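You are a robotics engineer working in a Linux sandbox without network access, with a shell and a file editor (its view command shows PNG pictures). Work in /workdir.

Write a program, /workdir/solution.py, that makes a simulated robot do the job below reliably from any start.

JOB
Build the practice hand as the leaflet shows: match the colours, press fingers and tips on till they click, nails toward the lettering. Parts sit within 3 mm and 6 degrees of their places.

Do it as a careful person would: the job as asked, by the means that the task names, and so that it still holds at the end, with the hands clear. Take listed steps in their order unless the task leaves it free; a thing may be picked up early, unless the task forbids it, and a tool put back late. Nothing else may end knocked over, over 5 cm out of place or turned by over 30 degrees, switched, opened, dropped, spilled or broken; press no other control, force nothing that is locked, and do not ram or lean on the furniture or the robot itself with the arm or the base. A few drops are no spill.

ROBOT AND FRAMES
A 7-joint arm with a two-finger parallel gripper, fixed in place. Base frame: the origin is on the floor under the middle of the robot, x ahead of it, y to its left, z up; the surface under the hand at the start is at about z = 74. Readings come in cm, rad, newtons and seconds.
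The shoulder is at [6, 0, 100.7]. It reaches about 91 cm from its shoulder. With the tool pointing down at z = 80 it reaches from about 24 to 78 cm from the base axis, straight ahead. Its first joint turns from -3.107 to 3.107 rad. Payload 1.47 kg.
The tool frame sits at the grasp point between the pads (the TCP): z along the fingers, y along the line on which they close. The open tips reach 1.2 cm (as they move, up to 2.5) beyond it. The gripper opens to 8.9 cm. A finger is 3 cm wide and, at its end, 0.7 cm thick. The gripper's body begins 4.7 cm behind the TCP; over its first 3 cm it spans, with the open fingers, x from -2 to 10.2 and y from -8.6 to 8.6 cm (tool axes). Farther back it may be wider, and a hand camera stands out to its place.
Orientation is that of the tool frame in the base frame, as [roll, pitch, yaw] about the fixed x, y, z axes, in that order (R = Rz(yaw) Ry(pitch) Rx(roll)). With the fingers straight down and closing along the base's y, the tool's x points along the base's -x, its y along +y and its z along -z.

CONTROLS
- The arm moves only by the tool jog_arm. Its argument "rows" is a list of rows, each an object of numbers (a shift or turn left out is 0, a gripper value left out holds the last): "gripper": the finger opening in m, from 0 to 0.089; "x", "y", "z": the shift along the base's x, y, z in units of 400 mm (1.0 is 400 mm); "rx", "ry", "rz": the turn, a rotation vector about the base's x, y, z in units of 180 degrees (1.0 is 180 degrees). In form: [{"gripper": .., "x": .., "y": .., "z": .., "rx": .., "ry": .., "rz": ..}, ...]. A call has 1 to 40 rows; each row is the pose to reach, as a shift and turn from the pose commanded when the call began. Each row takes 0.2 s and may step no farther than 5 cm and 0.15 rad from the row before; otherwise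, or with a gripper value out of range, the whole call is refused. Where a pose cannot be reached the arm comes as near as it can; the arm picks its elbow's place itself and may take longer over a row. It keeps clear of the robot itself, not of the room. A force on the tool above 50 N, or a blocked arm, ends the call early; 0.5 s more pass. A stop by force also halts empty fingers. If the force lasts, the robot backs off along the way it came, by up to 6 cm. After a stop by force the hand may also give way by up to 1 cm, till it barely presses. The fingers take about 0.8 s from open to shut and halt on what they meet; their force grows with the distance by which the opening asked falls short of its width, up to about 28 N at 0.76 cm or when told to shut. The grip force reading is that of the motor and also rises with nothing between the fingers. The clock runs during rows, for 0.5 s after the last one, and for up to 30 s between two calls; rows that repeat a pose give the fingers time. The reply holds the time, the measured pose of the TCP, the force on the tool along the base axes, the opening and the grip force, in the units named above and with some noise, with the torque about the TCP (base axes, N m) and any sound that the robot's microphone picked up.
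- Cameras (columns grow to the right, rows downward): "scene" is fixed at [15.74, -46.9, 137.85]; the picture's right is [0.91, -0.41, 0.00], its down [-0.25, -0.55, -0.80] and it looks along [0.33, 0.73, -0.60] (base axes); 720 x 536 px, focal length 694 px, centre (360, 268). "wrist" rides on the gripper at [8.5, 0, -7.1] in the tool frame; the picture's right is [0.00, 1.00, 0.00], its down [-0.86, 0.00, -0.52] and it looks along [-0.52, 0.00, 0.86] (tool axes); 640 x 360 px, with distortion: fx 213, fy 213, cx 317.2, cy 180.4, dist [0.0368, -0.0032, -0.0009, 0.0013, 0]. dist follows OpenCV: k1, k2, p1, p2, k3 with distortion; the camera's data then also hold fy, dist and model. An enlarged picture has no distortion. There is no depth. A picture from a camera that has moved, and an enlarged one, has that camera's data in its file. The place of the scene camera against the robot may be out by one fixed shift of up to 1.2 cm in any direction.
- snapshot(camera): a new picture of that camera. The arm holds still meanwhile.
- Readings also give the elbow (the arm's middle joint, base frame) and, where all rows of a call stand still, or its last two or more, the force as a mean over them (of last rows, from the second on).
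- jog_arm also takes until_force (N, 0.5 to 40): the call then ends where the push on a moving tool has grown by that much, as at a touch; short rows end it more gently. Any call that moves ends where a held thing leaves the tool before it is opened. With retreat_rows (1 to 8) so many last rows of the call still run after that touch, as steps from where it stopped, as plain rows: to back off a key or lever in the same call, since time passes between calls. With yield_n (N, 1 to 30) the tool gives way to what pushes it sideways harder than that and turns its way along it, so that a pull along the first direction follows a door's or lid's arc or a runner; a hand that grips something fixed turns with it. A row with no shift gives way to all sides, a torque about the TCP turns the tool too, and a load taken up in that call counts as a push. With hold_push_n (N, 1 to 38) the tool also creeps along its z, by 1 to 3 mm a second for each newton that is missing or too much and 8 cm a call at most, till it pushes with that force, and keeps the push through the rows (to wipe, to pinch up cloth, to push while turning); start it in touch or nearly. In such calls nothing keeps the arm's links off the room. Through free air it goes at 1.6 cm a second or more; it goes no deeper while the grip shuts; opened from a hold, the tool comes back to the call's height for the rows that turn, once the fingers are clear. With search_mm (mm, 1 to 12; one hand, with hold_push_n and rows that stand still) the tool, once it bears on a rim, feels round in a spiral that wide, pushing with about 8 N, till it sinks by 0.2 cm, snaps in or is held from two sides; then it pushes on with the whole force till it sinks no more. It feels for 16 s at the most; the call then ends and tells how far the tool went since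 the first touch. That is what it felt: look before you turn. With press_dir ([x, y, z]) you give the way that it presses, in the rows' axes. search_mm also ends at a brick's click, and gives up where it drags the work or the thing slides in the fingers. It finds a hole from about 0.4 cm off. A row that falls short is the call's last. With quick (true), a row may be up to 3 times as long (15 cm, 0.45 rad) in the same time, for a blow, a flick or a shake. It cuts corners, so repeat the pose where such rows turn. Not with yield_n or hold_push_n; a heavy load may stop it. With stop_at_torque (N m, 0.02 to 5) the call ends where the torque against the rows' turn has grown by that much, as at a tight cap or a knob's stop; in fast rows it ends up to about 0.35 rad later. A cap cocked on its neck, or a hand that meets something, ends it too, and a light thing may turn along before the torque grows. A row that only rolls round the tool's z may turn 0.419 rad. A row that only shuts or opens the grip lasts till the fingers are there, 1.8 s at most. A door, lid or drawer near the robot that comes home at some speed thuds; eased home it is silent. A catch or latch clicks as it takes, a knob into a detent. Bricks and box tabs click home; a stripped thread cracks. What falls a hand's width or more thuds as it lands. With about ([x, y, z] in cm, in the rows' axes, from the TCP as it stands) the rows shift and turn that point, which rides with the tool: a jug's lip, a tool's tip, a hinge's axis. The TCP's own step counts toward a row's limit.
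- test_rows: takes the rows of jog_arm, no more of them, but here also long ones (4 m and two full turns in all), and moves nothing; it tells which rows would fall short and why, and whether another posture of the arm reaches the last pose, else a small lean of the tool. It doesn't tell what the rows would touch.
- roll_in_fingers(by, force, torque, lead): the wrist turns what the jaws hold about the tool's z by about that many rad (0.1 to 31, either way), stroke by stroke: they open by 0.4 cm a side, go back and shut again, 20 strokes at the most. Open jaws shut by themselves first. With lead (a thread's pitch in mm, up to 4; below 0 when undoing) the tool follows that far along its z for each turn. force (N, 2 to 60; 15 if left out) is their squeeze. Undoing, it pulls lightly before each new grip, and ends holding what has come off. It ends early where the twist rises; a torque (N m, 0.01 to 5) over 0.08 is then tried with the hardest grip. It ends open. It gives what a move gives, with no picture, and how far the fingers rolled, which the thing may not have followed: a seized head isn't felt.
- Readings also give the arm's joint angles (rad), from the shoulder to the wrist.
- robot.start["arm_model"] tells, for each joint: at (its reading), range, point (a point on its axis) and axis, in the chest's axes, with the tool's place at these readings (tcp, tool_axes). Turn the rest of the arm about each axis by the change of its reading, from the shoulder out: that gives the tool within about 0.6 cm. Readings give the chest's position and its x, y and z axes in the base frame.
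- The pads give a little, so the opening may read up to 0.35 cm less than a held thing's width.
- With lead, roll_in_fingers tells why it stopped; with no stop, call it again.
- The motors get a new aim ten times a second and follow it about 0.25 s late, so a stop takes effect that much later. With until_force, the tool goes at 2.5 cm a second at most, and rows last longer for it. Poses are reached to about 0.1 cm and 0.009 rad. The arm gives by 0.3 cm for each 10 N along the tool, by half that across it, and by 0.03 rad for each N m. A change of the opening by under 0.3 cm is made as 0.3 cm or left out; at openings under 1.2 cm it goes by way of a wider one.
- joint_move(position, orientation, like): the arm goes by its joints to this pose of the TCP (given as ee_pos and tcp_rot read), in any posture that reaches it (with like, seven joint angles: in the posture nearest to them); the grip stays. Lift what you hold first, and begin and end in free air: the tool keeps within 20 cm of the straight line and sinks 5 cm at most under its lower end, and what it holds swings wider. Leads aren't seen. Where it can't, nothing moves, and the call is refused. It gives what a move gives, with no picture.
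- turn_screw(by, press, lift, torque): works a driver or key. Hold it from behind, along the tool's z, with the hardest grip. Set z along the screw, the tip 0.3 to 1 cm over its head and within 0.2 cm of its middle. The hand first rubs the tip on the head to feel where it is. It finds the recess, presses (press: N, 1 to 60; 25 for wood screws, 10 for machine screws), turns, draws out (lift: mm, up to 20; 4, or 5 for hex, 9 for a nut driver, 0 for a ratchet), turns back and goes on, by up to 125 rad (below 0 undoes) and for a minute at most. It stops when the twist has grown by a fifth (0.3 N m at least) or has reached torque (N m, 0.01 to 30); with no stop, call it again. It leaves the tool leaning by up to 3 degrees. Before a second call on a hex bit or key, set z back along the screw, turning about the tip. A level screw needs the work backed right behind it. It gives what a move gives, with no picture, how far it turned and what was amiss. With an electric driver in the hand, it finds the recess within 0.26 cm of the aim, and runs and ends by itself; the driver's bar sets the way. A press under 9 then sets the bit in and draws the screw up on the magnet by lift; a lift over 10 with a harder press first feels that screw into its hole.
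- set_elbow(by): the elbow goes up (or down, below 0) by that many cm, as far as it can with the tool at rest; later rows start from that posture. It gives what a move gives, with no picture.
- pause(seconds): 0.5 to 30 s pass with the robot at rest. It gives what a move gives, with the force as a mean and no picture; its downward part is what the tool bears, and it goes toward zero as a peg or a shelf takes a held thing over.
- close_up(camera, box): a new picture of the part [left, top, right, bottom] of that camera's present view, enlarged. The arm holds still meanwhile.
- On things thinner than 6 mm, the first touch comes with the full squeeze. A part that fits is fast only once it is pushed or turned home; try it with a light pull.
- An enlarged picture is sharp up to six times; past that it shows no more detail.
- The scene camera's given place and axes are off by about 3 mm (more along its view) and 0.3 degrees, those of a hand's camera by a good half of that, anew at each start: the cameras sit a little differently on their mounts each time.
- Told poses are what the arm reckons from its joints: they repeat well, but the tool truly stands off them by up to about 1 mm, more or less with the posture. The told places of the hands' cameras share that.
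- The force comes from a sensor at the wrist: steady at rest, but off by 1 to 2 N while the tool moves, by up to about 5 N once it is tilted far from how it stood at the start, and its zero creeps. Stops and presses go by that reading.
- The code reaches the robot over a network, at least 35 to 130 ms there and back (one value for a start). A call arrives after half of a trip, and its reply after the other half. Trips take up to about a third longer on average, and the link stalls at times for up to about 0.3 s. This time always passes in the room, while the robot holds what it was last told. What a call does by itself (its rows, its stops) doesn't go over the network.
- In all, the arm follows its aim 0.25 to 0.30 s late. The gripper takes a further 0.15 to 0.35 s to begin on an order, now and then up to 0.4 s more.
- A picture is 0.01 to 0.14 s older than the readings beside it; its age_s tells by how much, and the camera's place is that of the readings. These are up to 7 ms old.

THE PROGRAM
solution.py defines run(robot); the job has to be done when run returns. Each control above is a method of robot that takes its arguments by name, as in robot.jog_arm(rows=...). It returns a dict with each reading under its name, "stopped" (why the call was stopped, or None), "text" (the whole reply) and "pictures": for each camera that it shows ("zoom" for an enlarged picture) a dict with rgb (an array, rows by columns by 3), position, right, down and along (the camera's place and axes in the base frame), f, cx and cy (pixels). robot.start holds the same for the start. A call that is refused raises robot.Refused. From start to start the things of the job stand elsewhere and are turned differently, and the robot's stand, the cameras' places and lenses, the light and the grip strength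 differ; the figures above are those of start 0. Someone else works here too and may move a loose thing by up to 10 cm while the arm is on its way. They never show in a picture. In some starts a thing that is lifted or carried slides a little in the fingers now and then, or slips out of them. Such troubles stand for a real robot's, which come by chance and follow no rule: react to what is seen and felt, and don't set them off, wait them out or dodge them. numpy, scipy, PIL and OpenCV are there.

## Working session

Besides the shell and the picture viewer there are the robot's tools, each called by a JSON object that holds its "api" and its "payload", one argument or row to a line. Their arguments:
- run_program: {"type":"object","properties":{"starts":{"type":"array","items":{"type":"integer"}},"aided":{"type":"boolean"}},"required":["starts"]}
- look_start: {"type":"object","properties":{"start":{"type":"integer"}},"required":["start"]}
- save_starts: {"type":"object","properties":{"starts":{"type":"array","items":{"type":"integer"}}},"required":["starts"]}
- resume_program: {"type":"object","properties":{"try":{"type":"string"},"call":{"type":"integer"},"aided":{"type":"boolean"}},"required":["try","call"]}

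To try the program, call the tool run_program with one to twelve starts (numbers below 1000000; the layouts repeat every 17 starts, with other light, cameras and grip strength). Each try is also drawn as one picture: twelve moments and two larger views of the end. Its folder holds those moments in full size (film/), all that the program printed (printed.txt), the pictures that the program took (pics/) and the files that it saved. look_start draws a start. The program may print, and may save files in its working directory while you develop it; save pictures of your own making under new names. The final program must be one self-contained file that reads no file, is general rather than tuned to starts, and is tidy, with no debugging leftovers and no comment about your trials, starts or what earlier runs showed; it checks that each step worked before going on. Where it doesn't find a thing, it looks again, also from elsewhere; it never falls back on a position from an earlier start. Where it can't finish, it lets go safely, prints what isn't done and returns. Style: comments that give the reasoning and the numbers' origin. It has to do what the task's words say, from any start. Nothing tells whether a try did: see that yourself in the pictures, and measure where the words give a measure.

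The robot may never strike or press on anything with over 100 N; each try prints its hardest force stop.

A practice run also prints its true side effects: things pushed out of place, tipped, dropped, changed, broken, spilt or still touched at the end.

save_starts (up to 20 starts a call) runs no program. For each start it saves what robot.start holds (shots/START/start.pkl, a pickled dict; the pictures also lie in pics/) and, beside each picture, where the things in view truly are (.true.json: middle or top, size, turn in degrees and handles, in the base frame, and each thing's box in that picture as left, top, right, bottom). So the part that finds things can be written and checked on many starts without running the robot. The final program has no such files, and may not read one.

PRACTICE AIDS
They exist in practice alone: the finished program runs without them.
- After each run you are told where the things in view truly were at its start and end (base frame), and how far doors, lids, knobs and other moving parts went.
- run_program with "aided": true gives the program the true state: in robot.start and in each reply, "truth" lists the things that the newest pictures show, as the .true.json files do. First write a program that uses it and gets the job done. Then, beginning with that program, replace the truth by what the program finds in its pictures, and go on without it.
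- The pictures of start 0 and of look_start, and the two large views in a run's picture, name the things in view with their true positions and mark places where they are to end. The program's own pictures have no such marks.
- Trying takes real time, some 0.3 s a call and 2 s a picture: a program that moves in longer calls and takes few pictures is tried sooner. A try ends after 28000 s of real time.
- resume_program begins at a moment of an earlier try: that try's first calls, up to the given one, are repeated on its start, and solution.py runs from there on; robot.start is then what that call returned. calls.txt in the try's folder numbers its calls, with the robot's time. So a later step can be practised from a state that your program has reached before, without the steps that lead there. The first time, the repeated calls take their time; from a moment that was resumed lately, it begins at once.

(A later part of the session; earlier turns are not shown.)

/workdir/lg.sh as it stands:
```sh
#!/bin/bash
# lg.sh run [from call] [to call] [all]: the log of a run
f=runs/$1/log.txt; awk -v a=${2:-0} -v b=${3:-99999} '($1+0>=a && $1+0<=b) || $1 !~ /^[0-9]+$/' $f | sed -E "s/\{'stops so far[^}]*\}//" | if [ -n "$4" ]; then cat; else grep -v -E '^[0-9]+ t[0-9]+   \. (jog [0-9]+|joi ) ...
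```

```bash
cd /workdir && ./lg.sh 030_start13 | grep -v "pau\|travelled\|jog [0-9]*  \[\|elbow\|set  {" | cut -c1-160 | awk 'NR<=95'; ls runs/030_start13/state | sort -n | tr '\n' ' '
```

```text
743 t0 ==== build red tip 1 cpu 1
743 t0   == step red tip 2 cpu 1
746 t826   . joi   [45.08 -15.34 116.04] F [0.2 0.3 -0.5] o 0.00 22.50   
757 t834 confirm red tip q 0.00 v2 moved [0.00 -0.00 -0.01] 0.0 T(0) d[-4.40 -12.95 0.02] tilt 92/90 yaw 14/-65
757 t834 confirm green finger q 0.60 v1 moved [-0.51 0.32 0.17] 5.0 T(0) d[-0.37 -0.78 0.12] tilt 92/91 yaw -33/-32
757 t834 recognise red tip [0.78, 0.75, 0.72, 0.48] T(0) d[-0.03 0.04 -0.15] tilt 91/90 yaw -64/-65
757 t834 grasp red tip shift merit -3.20 lean 1 camz 0.03 w 2.12 open 3.32 q [0.7 0.7 -0.0 1.7 0.0 0.8 0.3]
762 t841 confirm red tip q 0.97 v1 moved [0.10 0.08 0.08] 4.7 T(0) d[0.02 -0.01 0.11] tilt 90/90 yaw -65/-65
762 t841 grasp red tip shift merit -2.90 lean 0 camz 0.00 w 2.12 open 3.32 q [0.7 0.7 -0.0 1.6 0.0 0.8 0.2]
764 t844   . jog 7 {'until_force': 4.0} [54.05 36.80 76.70] F [0.3 -0.1 -0.1] o 3.28 0.20   
768 t848 held red tip q 0.97 slid [0.02 0.00 0.01] turned [0.6 0.1 0.1] T(0) d[0.03 -0.02 0.04] tilt 90/90 yaw -65/-65
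768 t848   == step red tip 3 cpu 3
772 t855 held red tip q 0.98 slid [-0.01 0.00 0.01] turned [-2.3 0.3 -0.1] T(0) d[0.04 -0.00 0.01] tilt 90/89 yaw -20/-20
773 t856   . jog 1 {'until_force': 5.0} [49.33 33.88 78.24] F [0.3 0.0 -0.5] o 1.96 27.40   
774 t858   . jog 11 {'until_force': 3.0} [49.31 33.91 76.70] F [-0.1 0.0 0.3] o 1.96 27.70  stopped in row 8: FORCE 
774 t858 set down [0.02 0.06 0.04]
776 t861   == step red tip 4 cpu 4
788 t872 confirm red tip q 0.92 v2 moved [-0.07 -0.12 -0.04] 7.7 T(0) d[-0.03 -0.06 0.02] tilt 91/90 yaw -19/-20
788 t872 confirm orange tip q 0.13 v2 moved [-0.02 0.05 0.04] 14.0 T(0) d[1.09 -2.06 0.01] tilt 91/90 yaw 140/82
788 t872 confirm green finger q 0.52 v2 moved [-0.38 0.58 0.13] 0.4 T(0) d[-0.24 -0.52 0.09] tilt 92/91 yaw -35/-32
788 t872 confirm purple tip q 0.07 v2 moved [0.13 -0.16 0.11] 15.1 T(0) d[0.76 0.34 0.02] tilt 92/90 yaw -62/16
788 t872 confirm green tip q 0.00 v2 moved [-0.00 0.00 0.06] 1.6 T(0) d[2.60 0.35 -0.00] tilt 92/92 yaw 36/76
788 t872 confirm orange finger q 0.18 v2 moved [0.21 -0.03 -0.01] 32.4 T(0) d[-0.44 -1.21 -0.02] tilt 91/91 yaw 164/-26
788 t872 confirm purple finger q 0.70 v2 moved [0.04 0.65 0.04] 3.6 T(0) d[0.01 -0.15 -0.05] tilt 90/92 yaw 120/-74
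788 t872 recognise orange tip [0.77, 0.75, 0.52, 0.45] T(0) d[-0.13 0.08 -0.01] tilt 88/90 yaw 77/82
788 t872 recognise purple tip [0.93, 0.81] T(0) d[-0.14 0.01 -0.08] tilt 88/90 yaw 14/16
788 t872 recognise green tip [0.79, 0.71, 0.67, 0.62] T(0) d[-0.10 0.01 0.01] tilt 93/92 yaw 72/76
788 t872 recognise orange finger [0.49, 0.45, 0.31] T(0) d[-0.51 0.92 -0.77] tilt 91/91 yaw 157/-26
788 t872 recognise orange finger [0.69, 0.46] T(0) d[-0.67 1.48 -1.10] tilt 96/91 yaw 153/-26
788 t872 grasp red tip stand merit -0.43 lean 26 camz -0.43 w 2.12 open 3.32 q [0.7 0.4 0.0 2.2 1.0 0.3 1.6]
792 t879 confirm red tip q 0.92 v1 moved [-0.01 -0.01 -0.00] 0.6 T(0) d[-0.04 -0.07 0.02] tilt 90/90 yaw -19/-20
792 t879 grasp red tip stand merit -0.43 lean 25 camz -0.42 w 2.12 open 3.32 q [0.7 0.4 0.0 2.2 1.0 0.3 1.6]
794 t882   . jog 7 {'until_force': 4.0} [48.81 32.70 77.17] F [0.2 0.2 -0.3] o 3.35 0.00   
798 t886 held red tip q 0.92 slid [-0.05 0.00 -0.00] turned [-1.7 0.5 1.0] T(0) d[-0.00 -0.01 -0.00] tilt 90/90 yaw -20/-20
798 t886   == step red tip 5 cpu 7
803 t897 held red tip q 0.90 slid [-0.00 -0.00 0.00] turned [-0.2 0.2 0.1] T(0) d[-0.07 0.01 0.01] tilt 0/1 yaw 180/-178
804 t898   . jog 1 {'until_force': 5.0} [49.17 30.81 77.91] F [0.1 0.3 -0.2] o 2.00 27.70   
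805 t900   . jog 11 {'until_force': 3.0} [49.26 30.83 76.41] F [0.3 0.1 0.4] o 2.00 27.80  stopped in row 8: FORCE 
805 t900 set down [0.06 0.02 0.01]
807 t902   == step red tip 6 cpu 8
814 t910 confirm red tip q 0.86 v1 moved [0.03 -0.28 0.01] 4.5 T(0) d[-0.03 -0.06 0.04] tilt 0/0 yaw -176/180
814 t910 grasp red tip fit merit -0.06 lean 0 camz -0.00 w 2.12 open 3.32 q [0.7 0.5 -0.0 1.9 0.0 0.7 0.5]
818 t914 confirm red tip q 0.86 v1 moved [0.00 0.03 -0.02] 6.2 T(0) d[-0.03 -0.03 0.02] tilt 0/0 yaw 178/180
818 t914 grasp red tip fit merit -0.06 lean 0 camz 0.00 w 2.12 open 3.32 q [0.7 0.5 -0.1 1.9 0.0 0.7 0.6]
820 t918   . jog 11 {'until_force': 4.0} [49.16 32.59 76.81] F [0.4 0.4 -0.1] o 3.41 0.10   
824 t921 held red tip q 0.93 slid [-0.04 -0.01 -0.01] turned [0.2 0.4 -1.9] T(0) d[0.03 -0.01 -0.06] tilt 0/0 yaw -180/180
824 t921   == step red tip 7 cpu 8
829 t927 confirm red finger q 0.04 v1 moved [-0.04 -0.07 0.00] 0.0 T(12) d[-24.80 13.12 9.40] tilt 0/94 yaw 156/-70
832 t930 held red tip q 0.95 slid [0.00 -0.01 -0.01] turned [0.2 0.5 0.1] T(0) d[0.01 0.05 -0.02] tilt 0/1 yaw 156/156
833 t930 confirm red finger q 0.00 v1 moved [0.00 0.00 0.00] 0.0 T(16) d[-24.76 13.19 9.40] tilt 0/94 yaw 156/-70
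833 t930 PRINT Trying again: the red finger has moved
833 t930 ==== build red finger 1 cpu 9
836 t934 held red tip q 0.94 slid [0.00 -0.00 -0.01] turned [-0.1 0.1 -0.4] T(0) d[-0.03 0.05 0.05] tilt 1/1 yaw 120/120
837 t935   . jog 2 {'until_force': 5.0} [47.44 34.05 78.20] F [0.3 0.0 -0.5] o 2.08 28.40   
838 t937   . jog 11 {'until_force': 3.0} [47.49 34.10 76.83] F [0.2 0.0 0.1] o 2.08 27.60  stopped in row 8: FORCE 
838 t937 set down [0.03 0.04 0.03]
840 t939   == step red finger 2 cpu 9
845 t944 confirm red finger q 0.00 v1 moved [0.00 0.00 -0.00] 0.0 T(28) d[-24.72 13.26 9.40] tilt 0/94 yaw 156/-70
848 t947 confirm red finger q 0.00 v1 moved [0.00 0.00 0.00] 0.0 T(31) d[-24.72 13.26 9.40] tilt 0/94 yaw 156/-70
851 t951 confirm red finger q 0.00 v1 moved [0.00 0.00 0.00] 0.0 T(34) d[-24.72 13.26 9.40] tilt 0/94 yaw 156/-70
855 t958 PRINT Trying again: the red finger is not on its seat
855 t958   == step red finger 3 cpu 9
862 t967 confirm red finger q 0.01 v1 moved [0.12 0.16 -0.00] 2.7 T(0) d[-24.60 13.27 9.40] tilt 0/94 yaw 158/-70
862 t967 recognise red finger [] 
862 t967 recognise red finger [] 
871 t975 recognise red finger [0.85, 0.36] T(1) d[-0.11 0.14 0.10] tilt 96/94 yaw -73/-70
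871 t975 grasp red finger shift merit -4.15 lean 6 camz 0.10 w 2.14 open 3.33 q [0.8 0.7 -0.0 1.6 -0.0 0.7 0.4]
876 t982 confirm red finger q 0.99 v1 moved [0.04 -0.11 -0.04] 3.3 T(0) d[-0.02 0.01 -0.01] tilt 92/94 yaw -72/-70
876 t982 grasp red finger shift merit -3.75 lean 8 camz 0.13 w 2.14 open 3.33 q [0.8 0.7 -0.1 1.7 -0.0 0.6 0.5]
878 t985   . jog 7 {'until_force': 4.0} [52.25 41.52 77.40] F [0.1 0.0 0.9] o 3.41 0.10   
882 t988 held red finger q 0.99 slid [0.03 0.01 0.03] turned [-0.9 -0.5 0.1] T(0) d[0.01 0.05 -0.02] tilt 93/94 yaw -72/-71
882 t988   == step red finger 4 cpu 11
886 t994 held red finger q 0.99 slid [-0.02 0.00 0.02] turned [-0.6 -0.4 0.1] T(0) d[-0.09 0.02 -0.07] tilt 90/91 yaw -147/-147
887 t996   . jog 1 {'until_force': 5.0} [52.70 27.79 79.07] F [0.5 0.1 0.0] o 2.08 27.90   
888 t998   . jog 11 {'until_force': 3.0} [52.73 27.81 77.39] F [0.4 0.1 0.4] o 2.08 28.30  stopped in row 8: FORCE 
888 t998 set down [0.08 0.05 -0.11]
890 t1000   == step red finger 5 cpu 12
900 t1005 confirm red finger q 0.98 v2 moved [0.05 -0.12 -0.07] 5.5 T(0) d[0.02 0.02 0.01] tilt 93/94 yaw -147/-146
900 t1005 confirm red tip q 0.63 v2 moved [-0.03 -0.16 0.00] 9.6 T(0) d[0.00 -0.15 0.02] tilt 0/0 yaw 111/119
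900 t1005 grasp red finger stand merit 0.30 lean 28 camz -0.48 w 2.14 open 3.33 q [0.4 0.6 -0.0 1.8 0.6 1.0 0.9]
904 t1009 confirm red finger q 0.86 v1 moved [0.01 -0.02 -0.01] 1.5 T(0) d[0.03 -0.01 -0.00] tilt 92/94 yaw -147/-146
904 t1009 grasp red finger stand merit 0.31 lean 27 camz -0.46 w 2.14 open 3.33 q [0.4 0.6 -0.0 1.8 0.6 0.9 0.9]
906 t1012   . jog 6 {'until_force': 4.0} [54.12 25.75 77.05] F [0.0 0.0 0.1] o 3.41 0.10   
910 t1016 held red finger q 0.98 slid [0.00 -0.00 0.01] turned [-0.6 -0.5 0.4] T(0) d[0.04 0.01 0.02] tilt 93/94 yaw -147/-146
910 t1016   == step red finger 6 cpu 13
915 t1025 held red finger q 0.95 slid [-0.01 0.01 0.02] turned [0.4 -0.0 -0.4] T(0) d[-0.02 0.03 -0.01] tilt 0/1 yaw 16/-5
916 t1026   . jog 1 {'until_force': 5.0} [53.59 24.78 77.90] F [0.1 0.2 0.3] o 2.08 28.40   
917 t1028   . jog 11 {'until_force': 3.0} [53.58 24.76 76.40] F [0.0 -0.2 1.2] o 2.08 28.00  stopped in row 8: FORCE 
917 t1028 set down [-0.03 -0.02 0.02]
919 t1031   == step red finger 7 cpu 13
926 t1039 confirm red finger q 1.00 v1 moved [-0.02 -0.01 -0.01] 1.8 T(0) d[0.01 0.02 0.04] tilt 0/0 yaw 13/-5
926 t1039 confirm red tip q 0.47 v1 moved [-0.04 0.14 -0.00] 8.4 T(0) d[-0.03 -0.01 0.02] tilt 0/0 yaw 102/119
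926 t1039 confirm green finger q 0.49 v1 moved [-0.39 0.42 0.19] 0.6 T(0) d[-0.25 -0.68 0.14] tilt 91/91 yaw -35/-32
926 t1039 grasp red finger fit merit -0.41 lean 0 camz -0.00 w 2.14 open 3.33 q [0.5 0.5 -0.0 2.0 0.0 0.7 0.0]
930 t1043 confirm red finger q 0.99 v1 moved [0.06 -0.03 0.01] 1.6 T(0) d[0.07 -0.01 0.05] tilt 0/0 yaw 12/-5
743.pkl 768.pkl 776.pkl 798.pkl 807.pkl 824.pkl 833.pkl 840.pkl 855.pkl 882.pkl 890.pkl 910.pkl 919.pkl 936.pkl 946.pkl 954.pkl 968.pkl 976.pkl 984.pkl 994.pkl 1002.pkl 1015.pkl 1023.pkl 1032.pkl 1043.pkl 1052.pkl 1063.pkl 1071.pkl 1080.pkl 1091.pkl 1099.pkl 1110.pkl 1118.pkl 1127.pkl 1138.pkl 1146.pkl 1158.pkl 1166.pkl 1175.pkl 1186.pkl 1195.pkl 1206.pkl 1214.pkl 1223.pkl 1234.pkl 1242.pkl 1253.pkl 1261.pkl 1270.pkl 1280.pkl 1288.pkl 1301.pkl 1309.pkl 1317.pkl 1328.pkl 1337.pkl 1349.pkl 1357.pkl 1366.pkl 
```

```bash
cd /workdir && wc -l src/*.py && cat mk.sh build.sh sm.sh lg.sh && ls
```

```text
    83 src/a_head.py
   208 src/b_shapes.py
   246 src/c_vision.py
   260 src/d_find.py
    63 src/e_arm.py
   123 src/f_robot.py
   205 src/g_room.py
   375 src/h_plan.py
   275 src/i_scout.py
   371 src/j_build.py
  2209 total
#!/bin/bash
# mk.sh [STOP part name] [resume run] [call]: dev build with tracing into solution.py
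cd /workdir; ./build.sh; 
( cat sol.py exp/trace.py; echo "STOP='$1'"; if [ -n "$2" ]; then echo "RESUME=('$2',$3)"; else echo "RESUME=None"; fi ) > solution.py; python3 -c "import ast;ast.parse(open('solution.py').read())"
#!/bin/bash
cd /workdir; cat src/[a-z]_*.py > ${1:-sol.py}
#!/bin/bash
# sm.sh run: short summary of a run
grep -E "====|PRINT|REFUSED|END|Error|jaws|heard': 'thud|slid \[[^]]*\]$" runs/$1/log.txt | cut -c1-${2:-130} | sed -E 's/ cpu [0-9]+$//' | awk '/====/{printf "\n%s %s %s %s:",$1,$2,$5,($6 ~ /^[0-9]/ ? "" : $6);next} /slid/{printf " %s%s%s",$4,","$5,","$6;next} {printf "\n      %s",$0}'; echo
#!/bin/bash
# lg.sh run [from call] [to call] [all]: the log of a run
f=runs/$1/log.txt; awk -v a=${2:-0} -v b=${3:-99999} '($1+0>=a && $1+0<=b) || $1 !~ /^[0-9]+$/' $f | sed -E "s/\{'stops so far[^}]*\}//" | if [ -n "$4" ]; then cat; else grep -v -E '^[0-9]+ t[0-9]+   \. (jog [0-9]+|joi )  \[.*[0-9]  $| cfm |^ '; fi | cut -c1-190
ba.py
bench_a.py
bench_b.py
bench_p.py
build.sh
dev.py
dots.py
ed.py
exp
lg.sh
meas.py
mk.sh
mont.py
off.py
pics
runs
shots
sm.sh
sol.py
solution.py
src
src_bak1
src_bak2
src_bak3
src_bak4
start0
t.py
t1.py
t10.py
t11.py
t2.py
t3.py
t4.py
t5.py
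t6.py
t7.py
t8.py
t9.py
view
x
```

```bash
cd /workdir && cat src/j_build.py
```

```text
# ---------------------------------------------------------------- building

def in_jaws(part, tool, held, play=0.0):
    """A prior for a held part.  The pads keep it square to them, but a round part may have
    rolled.  The camera can't tell a shift along the fingers from one across the pads; the
    first is known from the floor, unless the part has slid by about play cm."""
    back, pinch = inverse(tool), carry(inverse(held), 1.5 * Z)

    def prior(pose):
        moved = carry(back @ pose, pinch) - 1.5 * Z
        turned = np.degrees(cv2.Rodrigues((back @ pose @ inverse(held))[:3, :3])[0][:, 0])
        rolled = turned @ held[:3, 2] * (part.kind in ("finger", "tip"))
        turned = (turned - rolled * held[:3, 2]) / [1, 1 + 20 * play, 1]
        return np.hstack([moved / [0.15, 0.12, 0.03 + play], turned, rolled / 8])
    return prior


class Builder(Scout):
    """Takes the parts and puts them together."""
    # The chamfers catch 1.5 mm.  After a miss the aim is varied (cm, along the tool's x and y);
    # x comes first, as the camera tells it least well.
    AIMS = ((0, 0), (0, 0), (0.15, 0), (-0.15, 0), (0, 0.15), (0, -0.15), (0.3, 0), (-0.3, 0))
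    ASKEW = 3.0       # degrees: the task allows a nail 6, and the pictures are good to 2
    PALM_PLAY = 2.0   # degrees to either side, from the slot's clearance on the post

    def find_in_jaws(self):
        """Searches for a held part that has slid, or swung about the line on which the jaws
        close.  Returns the best pose and its quality."""
        arm, part, held = self.arm, self.holds, self.grasp.held
        view = arm.view(part.centre(arm.tool @ held), 1.2 * part.solid.radius + 1.0)
        view.shaded = 0.5
        points = carry(held, part.solid.points)
        pinch = min(points, key=lambda point: np.linalg.norm(point - [0, arm.opening / 2, 1.3]))
        best = (None, 0.0)
        for degrees in (0, 15, -15, 30, -30, 50, -50, 70, -70):
            swung = nudge(held, np.radians([0, 0, 0, 0, degrees, 0]), pinch)
            pose, quality = fit(part.solid, arm.tool @ swung, [view], in_jaws(part, arm.tool, swung, 0.4),
                                reaches=(0.9, 0.7, 0.5, 0.35, 0.2, 0.12, 0.08))
            TRACE("held", part, pose, quality, arm.tool @ held, views=[view])
            if quality > max(best[1], self.CLEAR * (degrees != 0)):
                best = pose, quality
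            if quality > 0.85:
                break
        return best

    def check_grip(self, play):
        """Measures how the part sits in the jaws, and tells whether it has slid by over play cm.
        If there is any doubt it is to be set down and taken anew, not fitted."""
        arm, part, grasp = self.arm, self.holds, self.grasp
        arm.settle()
        if not self.grips():
            raise Trouble(f"the {part.name} is not in the jaws")
        guess = arm.tool @ grasp.held
        view = self.close_view(part, guess)
        view.shaded = 0.5           # between the jaws the colours are dim
        pose, quality = fit(part.solid, guess, [view], in_jaws(part, arm.tool, grasp.held),
                            reaches=(0.25, 0.2, 0.12, 0.1, 0.08))
        TRACE("held", part, pose, quality, guess, views=[view])
        if quality < 0.7 or np.linalg.norm(part.centre(pose) - part.centre(guess)) > play:
            found, better = self.find_in_jaws()
            if better > quality + 0.1:
                pose, quality = found, better
            if grasp.use == "fit" and part.doubts < 3:
                grasp, part.doubts = grasp._replace(use="shift"), part.doubts + 1
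        pose = pose if quality > self.SURE else guess
        self.grasp = grasp._replace(held=inverse(arm.tool) @ pose)
        return np.linalg.norm(part.centre(pose) - part.centre(guess)) > play

    def let_go(self):
        """Opens the jaws a little, notes where the part is and draws the hand up from it."""
        part, grasp = self.holds, self.grasp
        part.pose, part.misses = self.arm.tool @ grasp.held, []
        self.holds = self.grasp = None
        self.arm.grip(max(self.arm.opening, grasp.width) + 1.0)
        self.rise(self.world.clutter(), 2)

    def close_on(self, part, grasp):
        """Comes down on a part from straight over it, and grips it."""
        arm = self.arm
        self.move(self.plan.above(grasp.tool, grasp.opening, None, self.world.clutter(), 2),
                  opening=grasp.opening)
        arm.jog(grasp.tool, step=0.5, until_force=self.TOUCH)
        if arm.reply["stopped"]:
            if arm.tool[2, 3] - grasp.tool[2, 3] > 0.25:
                raise Trouble(f"the hand touched something over the {part.name}")
            arm.jog(shift(0.08 * Z) @ arm.tool)         # off the floor
        arm.grip(0.0)
        held = inverse(arm.tool) @ grasp.tool @ grasp.held
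        held[1, 3] = grasp.held[1, 3]           # the jaws centre it
        self.holds, self.grasp = part, grasp._replace(held=held)
        if not self.grips():
            self.holds = self.grasp = None
            arm.grip(grasp.opening)
            raise Trouble(f"the jaws missed the {part.name}")

    def take(self, part, uses=("fit", "stand", "shift")):
        """Picks a part up; tells whether there was room to."""
        plan, world = self.plan, self.world
        grasp = plan.grasp(part, uses=uses)
        self.look_over(part, heading(-grasp.tool[:3, 0]) if grasp else plan.bearing(part.centre()) + 180)
        grasp = plan.grasp(part, uses=uses, like=grasp and grasp.tool)
        if grasp is None:
            return False
        TRACE("grasp", part, grasp)
        try:
            self.arm.grip(grasp.opening)
            self.hover(grasp.tool, grasp.joints, 2)
            # From here the camera sees the part from the side, which shows its nail best.
            if not self.confirm(part, [self.close_view(part)], world.on_floor(part, part.pose, 0.06), 0.55):
                self.follow(part, 5.0)      # from here it takes 5 s till the jaws shut
            better = plan.grasp(part, uses=(grasp.use,), like=grasp.tool, within=25)
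            if better is None:
                raise Trouble(f"too little room to take the {part.name} that way")
            grasp = better
            TRACE("grasp", part, grasp)
            if np.linalg.norm((grasp.tool - self.arm.tool)[:2, 3]) > 1:
                self.hover(grasp.tool, grasp.joints, 2)
            self.close_on(part, grasp)
        except Trouble:
            part.misses.append(grasp.tool)
            raise
        part.pose, part.misses = None, []
        for lift in range(8):       # the palm swings down in the jaws till it hangs free
            self.rise(world.clutter(), 2)
            if not self.check_grip(0.3):
                break
        return True

    def make_room(self, part):
        """Picks up a loose part that is in the way of another."""
        other = self.plan.blocker(part)
        if other is None:
            raise Trouble(f"no way to take the {part.name}")
        self.take(other, ("stand", "shift"))

    def set_down(self):
        """Puts the held part on a free place, upright if that is what it was taken for."""
        arm, part = self.arm, self.holds
        landing = (self.plan.landing(part, self.grasp._replace(tool=arm.tool))
                   or self.plan.landing(part, self.grasp._replace(tool=arm.tool, use="shift")))
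        if landing is None:
            raise Trouble(f"no place for the {part.name}")
        tool, joints = landing
        part.misses.append(tool)            # if this place fails, another is next
        wanted = tool @ self.grasp.held
        self.hover(tool, joints, 2)
        if self.check_grip(0.5):
            raise Trouble(f"the {part.name} has slid in the jaws")
        tool = wanted @ inverse(self.grasp.held)
        self.approach(shift(1.5 * Z) @ tool)
        arm.jog(shift(-1.5 * Z) @ tool, step=0.3, until_force=self.TOUCH - 1)
        TRACE("set down", arm.tool[:3, 3] - tool[:3, 3])
        if self.grips() and not (arm.reply["stopped"] and arm.tool[2, 3] < tool[2, 3] + 0.6):
            raise Trouble(f"the {part.name} does not meet the table where it should")
        self.let_go()
        part.pose = shift(-self.world.gap(part, part.pose) * Z) @ part.pose

    def aim(self, part):
        """Brings the held part over its post or peg.  Returns the tool's pose that seats it, or
        None if the part has to be taken anew."""
        arm, world = self.arm, self.world
        host, depth = world.host(part), world.depth(part)

        def seat():
            seats = self.plan.seats(part, self.grasp, world.clutter(), 0.12)
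            if not seats:
                self.grasp = self.grasp._replace(use="shift")
                raise Trouble(f"the seat of the {part.name} is out of reach")
            return seats[0]

        def top():
            return carry(world.seat(part), depth * Z)

        # First from straight above, where an error of height does no harm.
        self.check_base(top(), heading(-seat()[0][:3, 0]))
        self.confirm(host, [arm.view(top(), 3.5 if host.kind == "finger" else 6.5)], world.on_seat(host, 0.2))
        # Then with the part and its place in one picture, so that the camera's errors cancel;
        # unless a taller neighbour hides the place.
        self.hover(*seat(), depth + 1.4)
        self.check_grip(0.15)
        view = arm.view(top(), 3.5 if host.kind == "finger" else 5)
        shows = len(outline(host.solid, host.pose, view, world.things(host) + self.carried())[0]) > 25
        if shows and not self.confirm(host, [view], world.on_seat(host, 0.06), self.GONE):
            host.right = False
            raise Trouble(f"the {host.name} has moved")
        return seat()[0] if self.grasp.use == "fit" else None

    def height(self):
        """How far the held part is over its seat."""
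        return (self.arm.tool @ self.grasp.held)[2, 3] - self.world.seat(self.holds)[2, 3]

    def slide_on(self, part, tool):
        """Lowers the held part onto its post or peg, till it has surely caught."""
        arm, depth = self.arm, self.world.depth(part)
        goal = tool @ shift(*self.AIMS[part.jams % len(self.AIMS)], 0)
        over = shift((depth + 0.3) * Z) @ goal
        self.approach(over)
        arm.settle()
        arm.jog(over, shift(-0.3 * Z) @ goal, step=0.3, until_force=self.TOUCH + 1)
        TRACE("slid", arm.tool[:3, 3] - tool[:3, 3])
        # A tip sits tight from 2.5 mm on, and a chamfer takes a push too.  On the flat top of
        # the peg a push would only twist the part in the jaws.
        if depth - 0.35 < self.height() < depth - 0.02:
            arm.push(12)
            TRACE("pushed", 12, arm.tool[:3, 3] - tool[:3, 3])
        if self.height() > depth - 0.35 or not self.grips():
            part.jams += 1
            arm.jog(shift((depth + 1 - self.height()) * Z) @ arm.tool, step=0.5)
            raise Trouble(f"the {part.name} does not go on")

    def press(self, part):
        """Pushes the held part home, harder step by step, and eases off again.  Ring and palm
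        only slide; fingers and tips click at 35 N at the most."""
        arm, clicks = self.arm, part.kind in ("finger", "tip")

        def home():
            return arm.clicks > 0 if clicks else self.height() < 0.25

        for newtons in (14, 20, 26, 32, 38, 38) if clicks else (8, 16):
            # The palm tips on its post under the load, which lowers the outer pegs by 5 mm.
            if not home() and self.height() > -0.9:
                arm.push(newtons)
                TRACE("pushed", newtons, (arm.tool @ self.grasp.held - self.world.seat(part))[:3, 3], arm.clicks)
        if arm.reply["wrist_force"][2] > 6:
            arm.push(3, 8)
        TRACE("eased", (arm.tool @ self.grasp.held - self.world.seat(part))[:3, 3], arm.clicks)
        part.home = home()
        if self.height() < -0.7 and not (clicks and part.home):
            self.grasp = self.grasp._replace(use="shift")
            raise Trouble(f"the {part.name} has missed its place")

    def mount(self):
        """Puts the held part on its seat."""
        part = self.holds
        tool = self.aim(part)
        if tool is not None:
            self.arm.clicks = 0
            self.slide_on(part, tool)
            self.press(part)
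            self.let_go()
            part.pose, part.built = self.world.seat(part), True

    def inspect(self, part):
        """Makes sure that a part is on its seat; one that is not counts as loose again."""
        world, yaw = self.world, heading(-self.arm.tool[:3, 0])
        if part is not world.base:
            seat = world.seat(part)
            world.move(part, seat @ turn(Z, heading((inverse(seat) @ part.pose)[:3, 0])))
        for turned in (0, 70, 140):
            if turned or not in_sight(part, self.close_view(part), []):
                self.face(part.centre(), yaw + turned, 36, 11 + 2 * part.solid.radius, 10, world.things(part))
            # What was felt to go home needs less proof.
            if self.confirm(part, [self.close_view(part)], world.on_seat(part, 0.12),
                            self.GONE if part.home else self.SURE):
                TRACE("seated", part)
                return
        self.check_base(part.centre(), yaw)
        if part is not world.base:
            part.built = part.home = False
            raise Trouble(f"the {part.name} is not on its seat")

    def reseat(self, part):
        """Grips a part on its seat again, turns its nail right and presses it home."""
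        arm, world = self.arm, self.world
        grasp = self.plan.regrip(part)
        if grasp is None:
            raise Trouble(f"no way to grip the {part.name} again")
        self.rise(world.clutter(), 2)
        arm.grip(grasp.opening)
        self.hover(grasp.tool, grasp.joints, 2)
        self.close_on(part, grasp)
        arm.clicks = int(part.home)
        try:
            wrong = world.askew(part)
            if abs(wrong) > self.ASKEW / 2:
                # The palm goes along as far as its play lets it: turn it back afterwards.
                play = np.sign(wrong) * self.PALM_PLAY
                for degrees in (-wrong - play, play):
                    arm.jog(nudge(arm.aim, np.radians([0, 0, 0, 0, 0, degrees]), part.pose[:3, 3]),
                            stop_at_torque=0.4)
            self.press(part)
        finally:
            self.let_go()
            part.pose = world.seat(part)

    def review(self):
        """Looks at the finished hand from the side of the nails, from two places."""
        world = self.world
        tips = [part for part in world.parts if part.kind == "tip"]
        views = []
        for side in (-30, 30):
            self.face(np.mean([tip.centre() for tip in tips], axis=0),
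                      heading(world.base.pose[:3, 1]) + side, 36, 17, 10)
            views.append([self.close_view(tip) for tip in tips])
        for tip, pair in zip(tips, zip(*views)):
            tip.right = (self.confirm(tip, pair, world.on_seat(tip, 0.12, 15), 0.5, 0.5)
                         and abs(world.askew(tip)) < self.ASKEW)
            TRACE("seated", tip)

    def advance(self, part):
        """Does what a part needs next."""
        world = self.world
        for other in world.parts:
            if other.pose is None and other is not self.holds:
                self.seek(other, self.arm.tool[:3, 3])
        if self.holds and (self.holds is not part or self.grasp.use != "fit"):
            self.set_down()
        elif self.holds:
            self.mount()
        elif not part.built:
            if not self.take(part):
                self.make_room(part)
        else:
            self.inspect(part)
            part.right = part.home and abs(world.askew(part)) < self.ASKEW
            if not part.right:
                self.reseat(part)

    def build(self):
        """Builds the parts in, in the order of the leaflet, and reviews the hand."""
        steps, reviews, knocks, surveyed = Counter(), 0, 0, False
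        while True:
            part = next((part for part in self.world.parts if not part.right), None)
            if part is None and reviews == 3:
                return
            steps[part] += 1
            if steps[part] > 45 or knocks > 2:      # an untroubled part takes five steps at the most
                raise Trouble("too many tries")
            TRACE("build", part, steps[part])
            try:
                if not surveyed:
                    self.survey()
                    surveyed = True
                elif part:
                    self.advance(part)
                else:
                    reviews += 1
                    self.review()
                    if all(part.right for part in self.world.parts):
                        return
            except (Trouble, self.arm.robot.Refused) as trouble:
                print(f"Trying again: {trouble}")
                if self.holds and not self.grips():
                    self.holds = self.grasp = None
                if isinstance(trouble, Knock):      # then nothing is certain any more
                    knocks, surveyed = knocks + 1, False
                    self.arm.jog(shift(10 * Z) @ self.arm.tool, step=1.0, until_force=15)

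    def withdraw(self):
        """Sets down what is still in the jaws and takes the hand clear."""
        for attempt in range(3):
            try:
                if self.holds and self.grips():
                    self.set_down()
                self.holds = self.grasp = None
                return self.rise(self.world.clutter(), 10)
            except (Trouble, self.arm.robot.Refused) as trouble:
                print(f"While withdrawing: {trouble}")


def run(robot):
    builder = Builder(robot)
    try:
        builder.build()
    except (Trouble, robot.Refused) as trouble:
        print(f"Giving up: {trouble}")
    builder.withdraw()
    undone = [part.name for part in builder.world.parts[1:] if not part.right]
    print("Not done: " + ", ".join(undone) if undone else "The hand is built.")
```

```bash
cd /workdir && cat src/i_scout.py src/f_robot.py
```

```text
# ---------------------------------------------------------------- going about and looking

class Trouble(Exception):
    """A step did not go as planned."""


class Knock(Trouble):
    """The hand has run into something on a way that was thought to be free."""


class Scout:
    """Moves the hand about and keeps what is known of the world up to date."""
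    TOUCH = 4.0       # newtons: twice the error of the force reading in motion
    # The share of its edges that a fit finds.  From near, a right one has 0.75 or more and a
    # wrong one under 0.6; from afar the two overlap; where a part is no more, there are few.
    CLEAR, SURE, GONE = 0.75, 0.62, 0.35

    def __init__(self, robot):
        self.arm, self.world = Arm(robot), World()
        self.plan = Planner(self.arm, self.world)
        self.holds = self.grasp = None          # the part in the jaws, and how it is held

    def cargo(self):
        return self.holds and (self.holds.solid, self.grasp.held)

    def grips(self):
        """Whether the opening fits the held part; the pads give by up to 0.35 cm."""
        return -0.6 < self.arm.opening - self.grasp.width < 0.35

    def move(self, *stops, **options):
        """Jogs, and makes sure of having arrived."""
        arm = self.arm
        arm.jog(*stops, **options)
        stopped = arm.reply["stopped"]
        if stopped or apart(arm.tool, stops[-1]) > 0.5 or twist(arm.tool, stops[-1]) > 3:
            # A call also ends short of the robot's own body, and where a held part is lost.
            harmless = (not stopped or "until_force" in options or "robot's body" in stopped
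                        or self.holds and not self.grips())
            raise (Trouble if harmless else Knock)(stopped or "the arm falls short")

    def approach(self, goal):
        """Goes straight to a pose near things; a touch is trouble."""
        self.move(goal, step=0.5, until_force=self.TOUCH + 1)

    def rise(self, clutter, least=0):
        """Goes straight up till the hand is free to travel."""
        goal = self.plan.above(self.arm.aim, self.arm.opening, self.cargo(), clutter, least)
        if apart(goal, self.arm.aim) > 0.1:
            self.arm.jog(goal, step=2.0)

    def unwind(self):
        """Brings a twisted arm back to an easy posture, high enough for the hand to swing."""
        arm, high = self.arm, self.world.level + 42
        arm.jog(shift((high - arm.tool[2, 3]) * Z) @ arm.aim)
        bearing = self.plan.bearing(arm.tool[:3, 3])
        goal = tool_pose(carry(upright([*arm.chain.shoulder[:2], high], bearing), 42 * X), bearing + 180)
        arm.swing(goal, self.plan.posture(goal, Clutter([], [], self.world.level)))

    def travel(self, goal, joints, clutter):
        arm = self.arm
        self.rise(clutter)
        if not arm.chain.easy(self.plan.present(), 0.2):
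            self.unwind()
        poses = None if joints is None else self.plan.route(goal, joints, clutter, self.cargo(), arm.opening)
        if poses is None:
            raise Trouble("no clear way")
        for stretch in np.array_split(poses, len(poses) // 14 + 1):
            arm.lift_elbow()
            self.move(*stretch)
        TRACE("travelled", len(poses), joints, arm.joints - joints)

    def hover(self, tool, joints, least):
        """Travels to a place straight over a pose, higher by least or more."""
        clutter = self.world.clutter()
        goal = self.plan.above(tool, self.arm.opening, self.cargo(), clutter, least)
        self.travel(goal, self.plan.posture(goal, clutter, joints, 0.15), clutter)

    def face(self, target, yaw, slant, distance, off, screens=(), clutter=None):
        """Brings the camera to a viewpoint."""
        clutter = clutter or self.world.clutter()
        found = self.plan.viewpoint(target, yaw, slant, distance, off, clutter, self.cargo(), screens)
        if found is None:
            raise Trouble("no viewpoint")
        self.travel(*found, clutter)

    def overlook(self, point):
        """Looks down on a point from over the height of the leaflet, whatever stands around."""
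        point = np.append(point[:2], self.world.level)
        sky = Clutter([], [], self.world.level + 27)
        self.rise(self.world.clutter() if self.world.boards else sky)
        self.face(point, self.plan.bearing(point) + 180, 0, 42.5, 20, clutter=sky)
        return self.arm.view(point, 100)

    def tiles(self, point):
        """Views of 42 by 60 cm about a point, at 15 pixels to the cm."""
        yaw = heading(self.arm.tool[:3, 0])
        return [self.arm.view(carry(upright(point, yaw), place), 12)
                for place in block((-9, 9), (-9, 9), (0,))]

    def close_view(self, part, pose=None):
        return self.arm.view(part.centre(pose), 1.1 * part.solid.radius + 0.4)

    def sweep(self, near):
        """Places to search from, all round the robot, the nearest to a point first."""
        bearing = self.plan.bearing(near)
        return [carry(upright(self.plan.chain.shoulder, bearing + more), 55 * X)
                for more in (0, 35, -35, 70, -70)]

    def locate_boards(self):
        """Flies over the table till both boards show.  Returns their poses and the views."""
        arm, level = self.arm, self.world.level
        scene = arm.robot.start["pictures"]["scene"]
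        views = [View(scene, camera_pose(scene)), arm.view(carry(arm.tool, 30 * Z), 100)]
        for view in views:
            view.balance()
        seen = [points.mean(0) for view in views
                for points in patches(view, "board", level + BOARD_THICK, 60, 600)]
        seen = [point for point in seen if 25 < self.plan.distance(point) < 95]
        middle = [(np.min(seen, 0) + np.max(seen, 0)) / 2] if seen else []
        wide = []
        for point in middle + seen + self.sweep(arm.tool[:3, 3]):
            wide.append(self.overlook(point))
            arm.gains = arm.gains * wide[-1].balance()
            if not arm.calibrated and not self.holds:
                arm.calibrate()
            boards = find_boards(wide, level)
            if all(pose is not None for pose in boards):
                return boards, wide
        raise Trouble("the boards are not to be seen")

    def survey(self):
        """Finds the boards, the base, the leaflet and all the loose parts."""
        arm, world = self.arm, self.world
        boards, wide = self.locate_boards()
        TRACE("calibrated", arm.calibrated, arm.mount[:3, 3], arm.gains)
        places = [pose[:3, 3] for pose in boards]
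        tiles = [arm.view((places[0] + places[1]) / 2, 13)]
        for place in sorted(places, key=self.plan.distance, reverse=True):
            for side in (-8, 8):        # two viewpoints tell heights
                wide.append(self.overlook(carry(upright(place, self.plan.bearing(place)), side * Y)))
                tiles += self.tiles(place)
        world.boards, world.fixtures = [], []
        for board, pose in zip(BOARDS, boards):
            solid = board_solid(board[0])
            pose = face_pins(board, fit(solid, pose, tiles, flat(pose, 0.05))[0], tiles)
            world.boards.append((solid, pose))
            world.fixtures.append((pins_solid(*board[1:]), pose))
        self.seek(world.base, (places[0] + places[1]) / 2, tiles + wide)
        leaflet = find_leaflet(wide, world.base.pose)
        if leaflet is None:
            raise Trouble("the leaflet is not to be seen")
        world.fixtures.append((leaflet_solid(), leaflet))
        loose = [part for part in world.parts if not part.built and part is not self.holds]
        for part in loose:
            part.pose = None
        # A finger's peg may pass for a nail, but not the other way round: tips come last.
        for part in sorted(loose, key=lambda p: p.kind == "tip"):
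            self.recognise(part, tiles, self.CLEAR)
        for part in loose:
            if part.pose is None:
                self.seek(part, places[part.kind in ("ring", "palm")], tiles)
        TRACE("survey", views=tiles + wide)

    def recognise(self, part, views, least=SURE):
        """Searches views for a part.  Returns the quality of the find, or 0 if it is under least."""
        world = self.world
        others = world.fixtures if part is world.base else world.things(part) + self.carried()
        floor = world.level + (part is not world.base) * BOARD_THICK / 2
        found = search(part, views, floor, others)
        TRACE("recognise", part, found)
        if not found or found[0][0] < least:
            return 0.0
        quality, pose = found[0]
        if part is world.base:
            side = lettering(pose, views)
            TRACE("lettering", side)
            if abs(side) < 0.05:
                return 0.0
            pose = pose @ turn(Z, 180 * (side < 0))
        else:       # from one viewpoint the distance is known least
            rested = world.settle(part, pose, views[0].eye)
            rested, fair = fit(part.solid, rested, views, world.on_floor(part, rested), others)
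            pose = rested if fair > quality - 0.1 else pose
        world.move(part, pose)
        return quality

    def spot(self, part, views):
        """Tells whether views from afar show a part.  A doubtful find is checked from as near
        as may be while the palm, 10 cm tall, might stand anywhere."""
        world = self.world
        quality = self.recognise(part, views, self.SURE if part is world.base else self.GONE)
        if part is world.base or not 0 < quality < self.CLEAR:
            return quality > 0
        centre, part.pose = part.centre(), None
        clutter = Clutter(world.things(), [], world.level + 11)
        nearer = self.plan.viewpoint(centre, self.plan.bearing(centre) + 180, 0, 23, 14, clutter,
                                     self.cargo(), world.things())
        if nearer is None:
            return False
        self.travel(*nearer, clutter)
        return self.recognise(part, [self.arm.view(centre, part.solid.radius + 3)]) > 0

    def seek(self, part, near, views=()):
        """Searches for a part: in the views at hand, about a point, then all over the table."""
        world = self.world
        around = [carry(upright(near, self.plan.bearing(near)), offset)
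                  for offset in ((0, 0, 0), (-8, 14, 0), (-8, -14, 0))]
        if views and self.spot(part, views):
            return
        for point in around + [pose[:3, 3] for _, pose in world.boards] + self.sweep(near):
            wide = self.overlook(point)
            if self.spot(part, self.tiles(np.append(point[:2], world.level)) + [wide]):
                return
        raise Trouble(f"the {part.name} is not to be seen")

    def confirm(self, part, views, prior, least=SURE, sure=SURE):
        """Fits a part anew where it is thought to be; tells whether it is there.  The fit is
        kept if it is sure."""
        pose, quality = fit(part.solid, part.pose, views, prior, self.world.things(part) + self.carried())
        TRACE("confirm", part, pose, quality, views=views)
        if quality >= sure:
            self.world.move(part, pose)
        return quality >= least

    def carried(self):
        return [(self.holds.solid, self.arm.tool @ self.grasp.held)] if self.holds else []

    def look_over(self, part, yaw):
        """Looks down on a loose part and on those around it.  It takes a second viewpoint to
        tell how one lies that does not stand."""
        world, centre = self.world, part.centre()
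        close, around = [], []
        for slant in (0,) if part.pose[2, 2] > 0.99 else (0, 24):
            self.face(centre, yaw, slant, 16 + 2 * part.solid.radius, 14, world.things(part))
            close.append(self.close_view(part))
            around.append([self.arm.view(centre, radius) for radius in (6.5, 13)])
        lost = [] if self.confirm(part, close, world.on_floor(part, part.pose)) else [part]
        for other in world.loose(centre, 20, part):
            views = [view for pair in around
                     for view in [view for view in pair if in_sight(other, view, world.things(other))][:1]]
            if views and not self.confirm(other, views, world.on_floor(other, other.pose, 0.2), self.GONE):
                lost.append(other)
        places = [other.centre() for other in lost]
        for other in lost:
            other.pose = None
        for other in lost:
            # The two viewpoints disagree about a part that is still rolling.
            self.recognise(other, sum(around, close)) or self.recognise(other, around[-1])
        for other, place in zip(lost, places):
            if other.pose is None:
                self.seek(other, place)

    def follow(self, part, ahead):
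        """Finds a part anew near where it was.  A round one may still be on the move, slowly:
        it is noted where it will be so many seconds ahead."""
        arm, track = self.arm, []
        for seconds in (0.5, 1.5):
            arm.note(arm.robot.pause(seconds=seconds))
            if not self.recognise(part, [arm.view(part.centre(), part.solid.radius + 4)], self.CLEAR):
                raise Trouble(f"the {part.name} has moved")
            track.append((arm.time, part.centre() * [1, 1, 0]))
        seconds, way = (b - a for a, b in zip(*track))
        TRACE("follow", seconds, way)
        if np.linalg.norm(way) > 0.25:      # less than that may be an error of the pictures
            part.pose = shift(way * ahead / seconds) @ part.pose

    def check_base(self, target, yaw):
        """Looks straight down on a point of the hand, and makes sure that the base is where it was."""
        world, base = self.world, self.world.base
        self.face(target, yaw, 0, 15, 4, world.things())
        if not self.confirm(base, [self.arm.view(base.centre(), 10)], world.on_seat(base, 0.15)):
            self.seek(base, base.centre())
            raise Trouble("the base has moved")


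# ---------------------------------------------------------------- the robot

DOWN = np.diag([-1.0, 1, -1, 1])


def tool_pose(tcp, yaw, tilt=0.0):
    """Fingers down, the camera on the side away from the heading yaw; a tilt swings the
    fingers toward the camera's side, which lifts the camera."""
    return shift(tcp) @ turn(Z, yaw) @ turn(Y, tilt) @ DOWN


def camera_pose(picture):
    axes = np.array([picture["right"], picture["down"], picture["along"]]).T
    return frame(Rotation.from_matrix(axes).as_matrix(), picture["position"])


class Arm:
    """The controls, with poses as matrices."""

    def __init__(self, robot):
        self.robot, self.chain, self.clicks = robot, Chain(robot.start), 0
        self.note(robot.start)
        self.lens = robot.start["pictures"]["wrist"]
        self.mount, self.gains = inverse(self.tool) @ camera_pose(self.lens), np.ones(3)
        self.calibrated = False

    def note(self, reply, aim=None, underway=False):
        """Takes in a reply.  Rows count from the commanded pose, the aim, and the tool scatters
        about that by 0.5 mm; so the aim is kept as long as the tool bears it out."""
        self.reply, self.time = reply, reply["time_s"]
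        self.tool = frame(Rotation.from_euler("xyz", reply["tcp_rot"]).as_matrix(), reply["ee_pos"])
        self.joints, self.opening = np.array(reply["joint angles"]), reply["opening"]
        self.clicks += any(sound in str(reply.get("heard")) for sound in ("snap", "click"))
        kept = aim is not None and not reply["stopped"] and (
            underway or apart(aim, self.tool) < 0.14 and twist(aim, self.tool) < 0.8)
        self.aim, self.still = aim if kept else self.tool, False

    def settle(self):
        """The reply to a move comes while the tool still swings by up to 1 mm: waits for it to
        stand.  The next rows then count from where it really is."""
        if not self.still:
            self.note(self.robot.pause(seconds=0.5))
            self.still = True

    def jog(self, *stops, opening=None, step=4.8, **options):
        """Straight moves from stop to stop, in rows of so many cm at most."""
        poses = []
        for start, end in zip((self.aim, *stops), stops):
            move = np.append(end[:3, 3] - start[:3, 3], rotvec(end @ inverse(start)))
            count = int(max(np.linalg.norm(move[:3]) / step, np.linalg.norm(move[3:]) / 0.145)) + 1
            poses += [nudge(start, move * (i + 1) / count, start[:3, 3]) for i in range(count)]
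        grip = {} if opening is None else dict(gripper=float(np.clip(opening / 100, 0, 0.089)))
        while poses:
            moves = [np.append((pose[:3, 3] - self.aim[:3, 3]) / 40, rotvec(pose @ inverse(self.aim)) / np.pi)
                     for pose in poses[:40]]
            # A rotation vector flips at half a turn: end the call before that.
            moves = list(itertools.takewhile(lambda move: np.linalg.norm(move[3:]) < 0.95, moves))
            rows = [dict(zip(("x", "y", "z", "rx", "ry", "rz"), move.tolist()), **grip) for move in moves]
            aim, poses = poses[len(rows) - 1], poses[len(rows):]
            self.note(self.robot.jog_arm(rows=rows, **options), aim, bool(poses))
            if self.reply["stopped"]:
                return

    def grip(self, opening):
        self.jog(self.aim, opening=opening)
        if self.reply["stopped"]:       # a stop also halts the fingers
            self.jog(self.aim, opening=opening)

    def push(self, newtons, rows=5):
        """Pushes straight down with a force, for so many rows.  Under load the arm strays outward
        and the palm tips on its post: the tool has to give way sideways, or a part jams."""
        self.note(self.robot.jog_arm(rows=[dict(z=0.0)] * rows, hold_push_n=newtons, yield_n=2,
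                                     press_dir=[0, 0, -1]))

    def camera(self, tool=None):
        return (self.tool if tool is None else tool) @ self.mount

    def view(self, point, radius):
        """An enlarged picture from the hand's camera that shows a ball about a point."""
        self.settle()
        local = carry(inverse(self.camera()), point)
        flat = local[:2] / max(local[2], 1.0)
        lens = self.lens
        middle = [lens["cx"], lens["cy"]] + lens["f"] * flat * (1 + lens["dist"][0] * (flat @ flat))
        size = np.array(lens["rgb"].shape[1::-1])
        wanted = lens["f"] * radius / max(local[2], 1.0) * np.sqrt(1 + flat @ flat)
        half = size * np.clip(wanted / size[1], 1 / 12, 1 / 2)     # sharp up to six times
        middle = np.clip(middle, half, size - half)
        reply = self.robot.close_up(camera="wrist", box=np.append(middle - half, middle + half).tolist())
        # The camera's place comes from the tool's pose, not from the picture's data: the two
        # differ by about 1 mm, and it is the tool that has to be aimed.
        hand = [(jaws_solid(self.opening), self.tool), (knuckles_solid(self.opening), self.tool)]
        return View(reply["pictures"]["zoom"], self.camera(), self.gains, hand)

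    def calibrate(self):
        """Finds how the hand's camera sits on its mount, from the jaws that it sees."""
        self.grip(4.0)
        view = self.view(carry(self.tool, [0, 0, 1.8]), 1.9)
        jaws, view.hand = view.hand[0], []
        # The mount is told to 0.2 degrees, but only to 2 or 3 mm.
        seen, quality = fit(*jaws, [view], near(self.tool, 0.3, 0.05),
                            reaches=(0.5, 0.4, 0.3, 0.2, 0.1, 0.05, 0.04))
        TRACE("jaws", quality, (inverse(self.tool) @ seen)[:3, 3])
        if quality > 0.6:
            self.mount, self.calibrated = inverse(seen) @ view.pose, True
        self.grip(8.9)

    def lift_elbow(self):
        """The arm lets its elbow drift sideways, and then its wrist may flip: sets it up again."""
        best = self.chain.solve(self.tool, self.joints)
        if best is not None:
            sag = self.chain.forward(best)[1][3, 2] - self.chain.forward(self.joints)[1][3, 2]
            if sag > 0.6:
                self.note(self.robot.set_elbow(by=float(sag) + 2), self.aim)
                TRACE("elbow", sag, self.joints - best)

    def swing(self, pose, joints):
        """Goes to a pose by the joints, which also sets the posture."""
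        self.note(self.robot.joint_move(
            position=pose[:3, 3].tolist(), like=joints.tolist(),
            orientation=Rotation.from_matrix(pose[:3, :3]).as_euler("xyz").tolist()))
```

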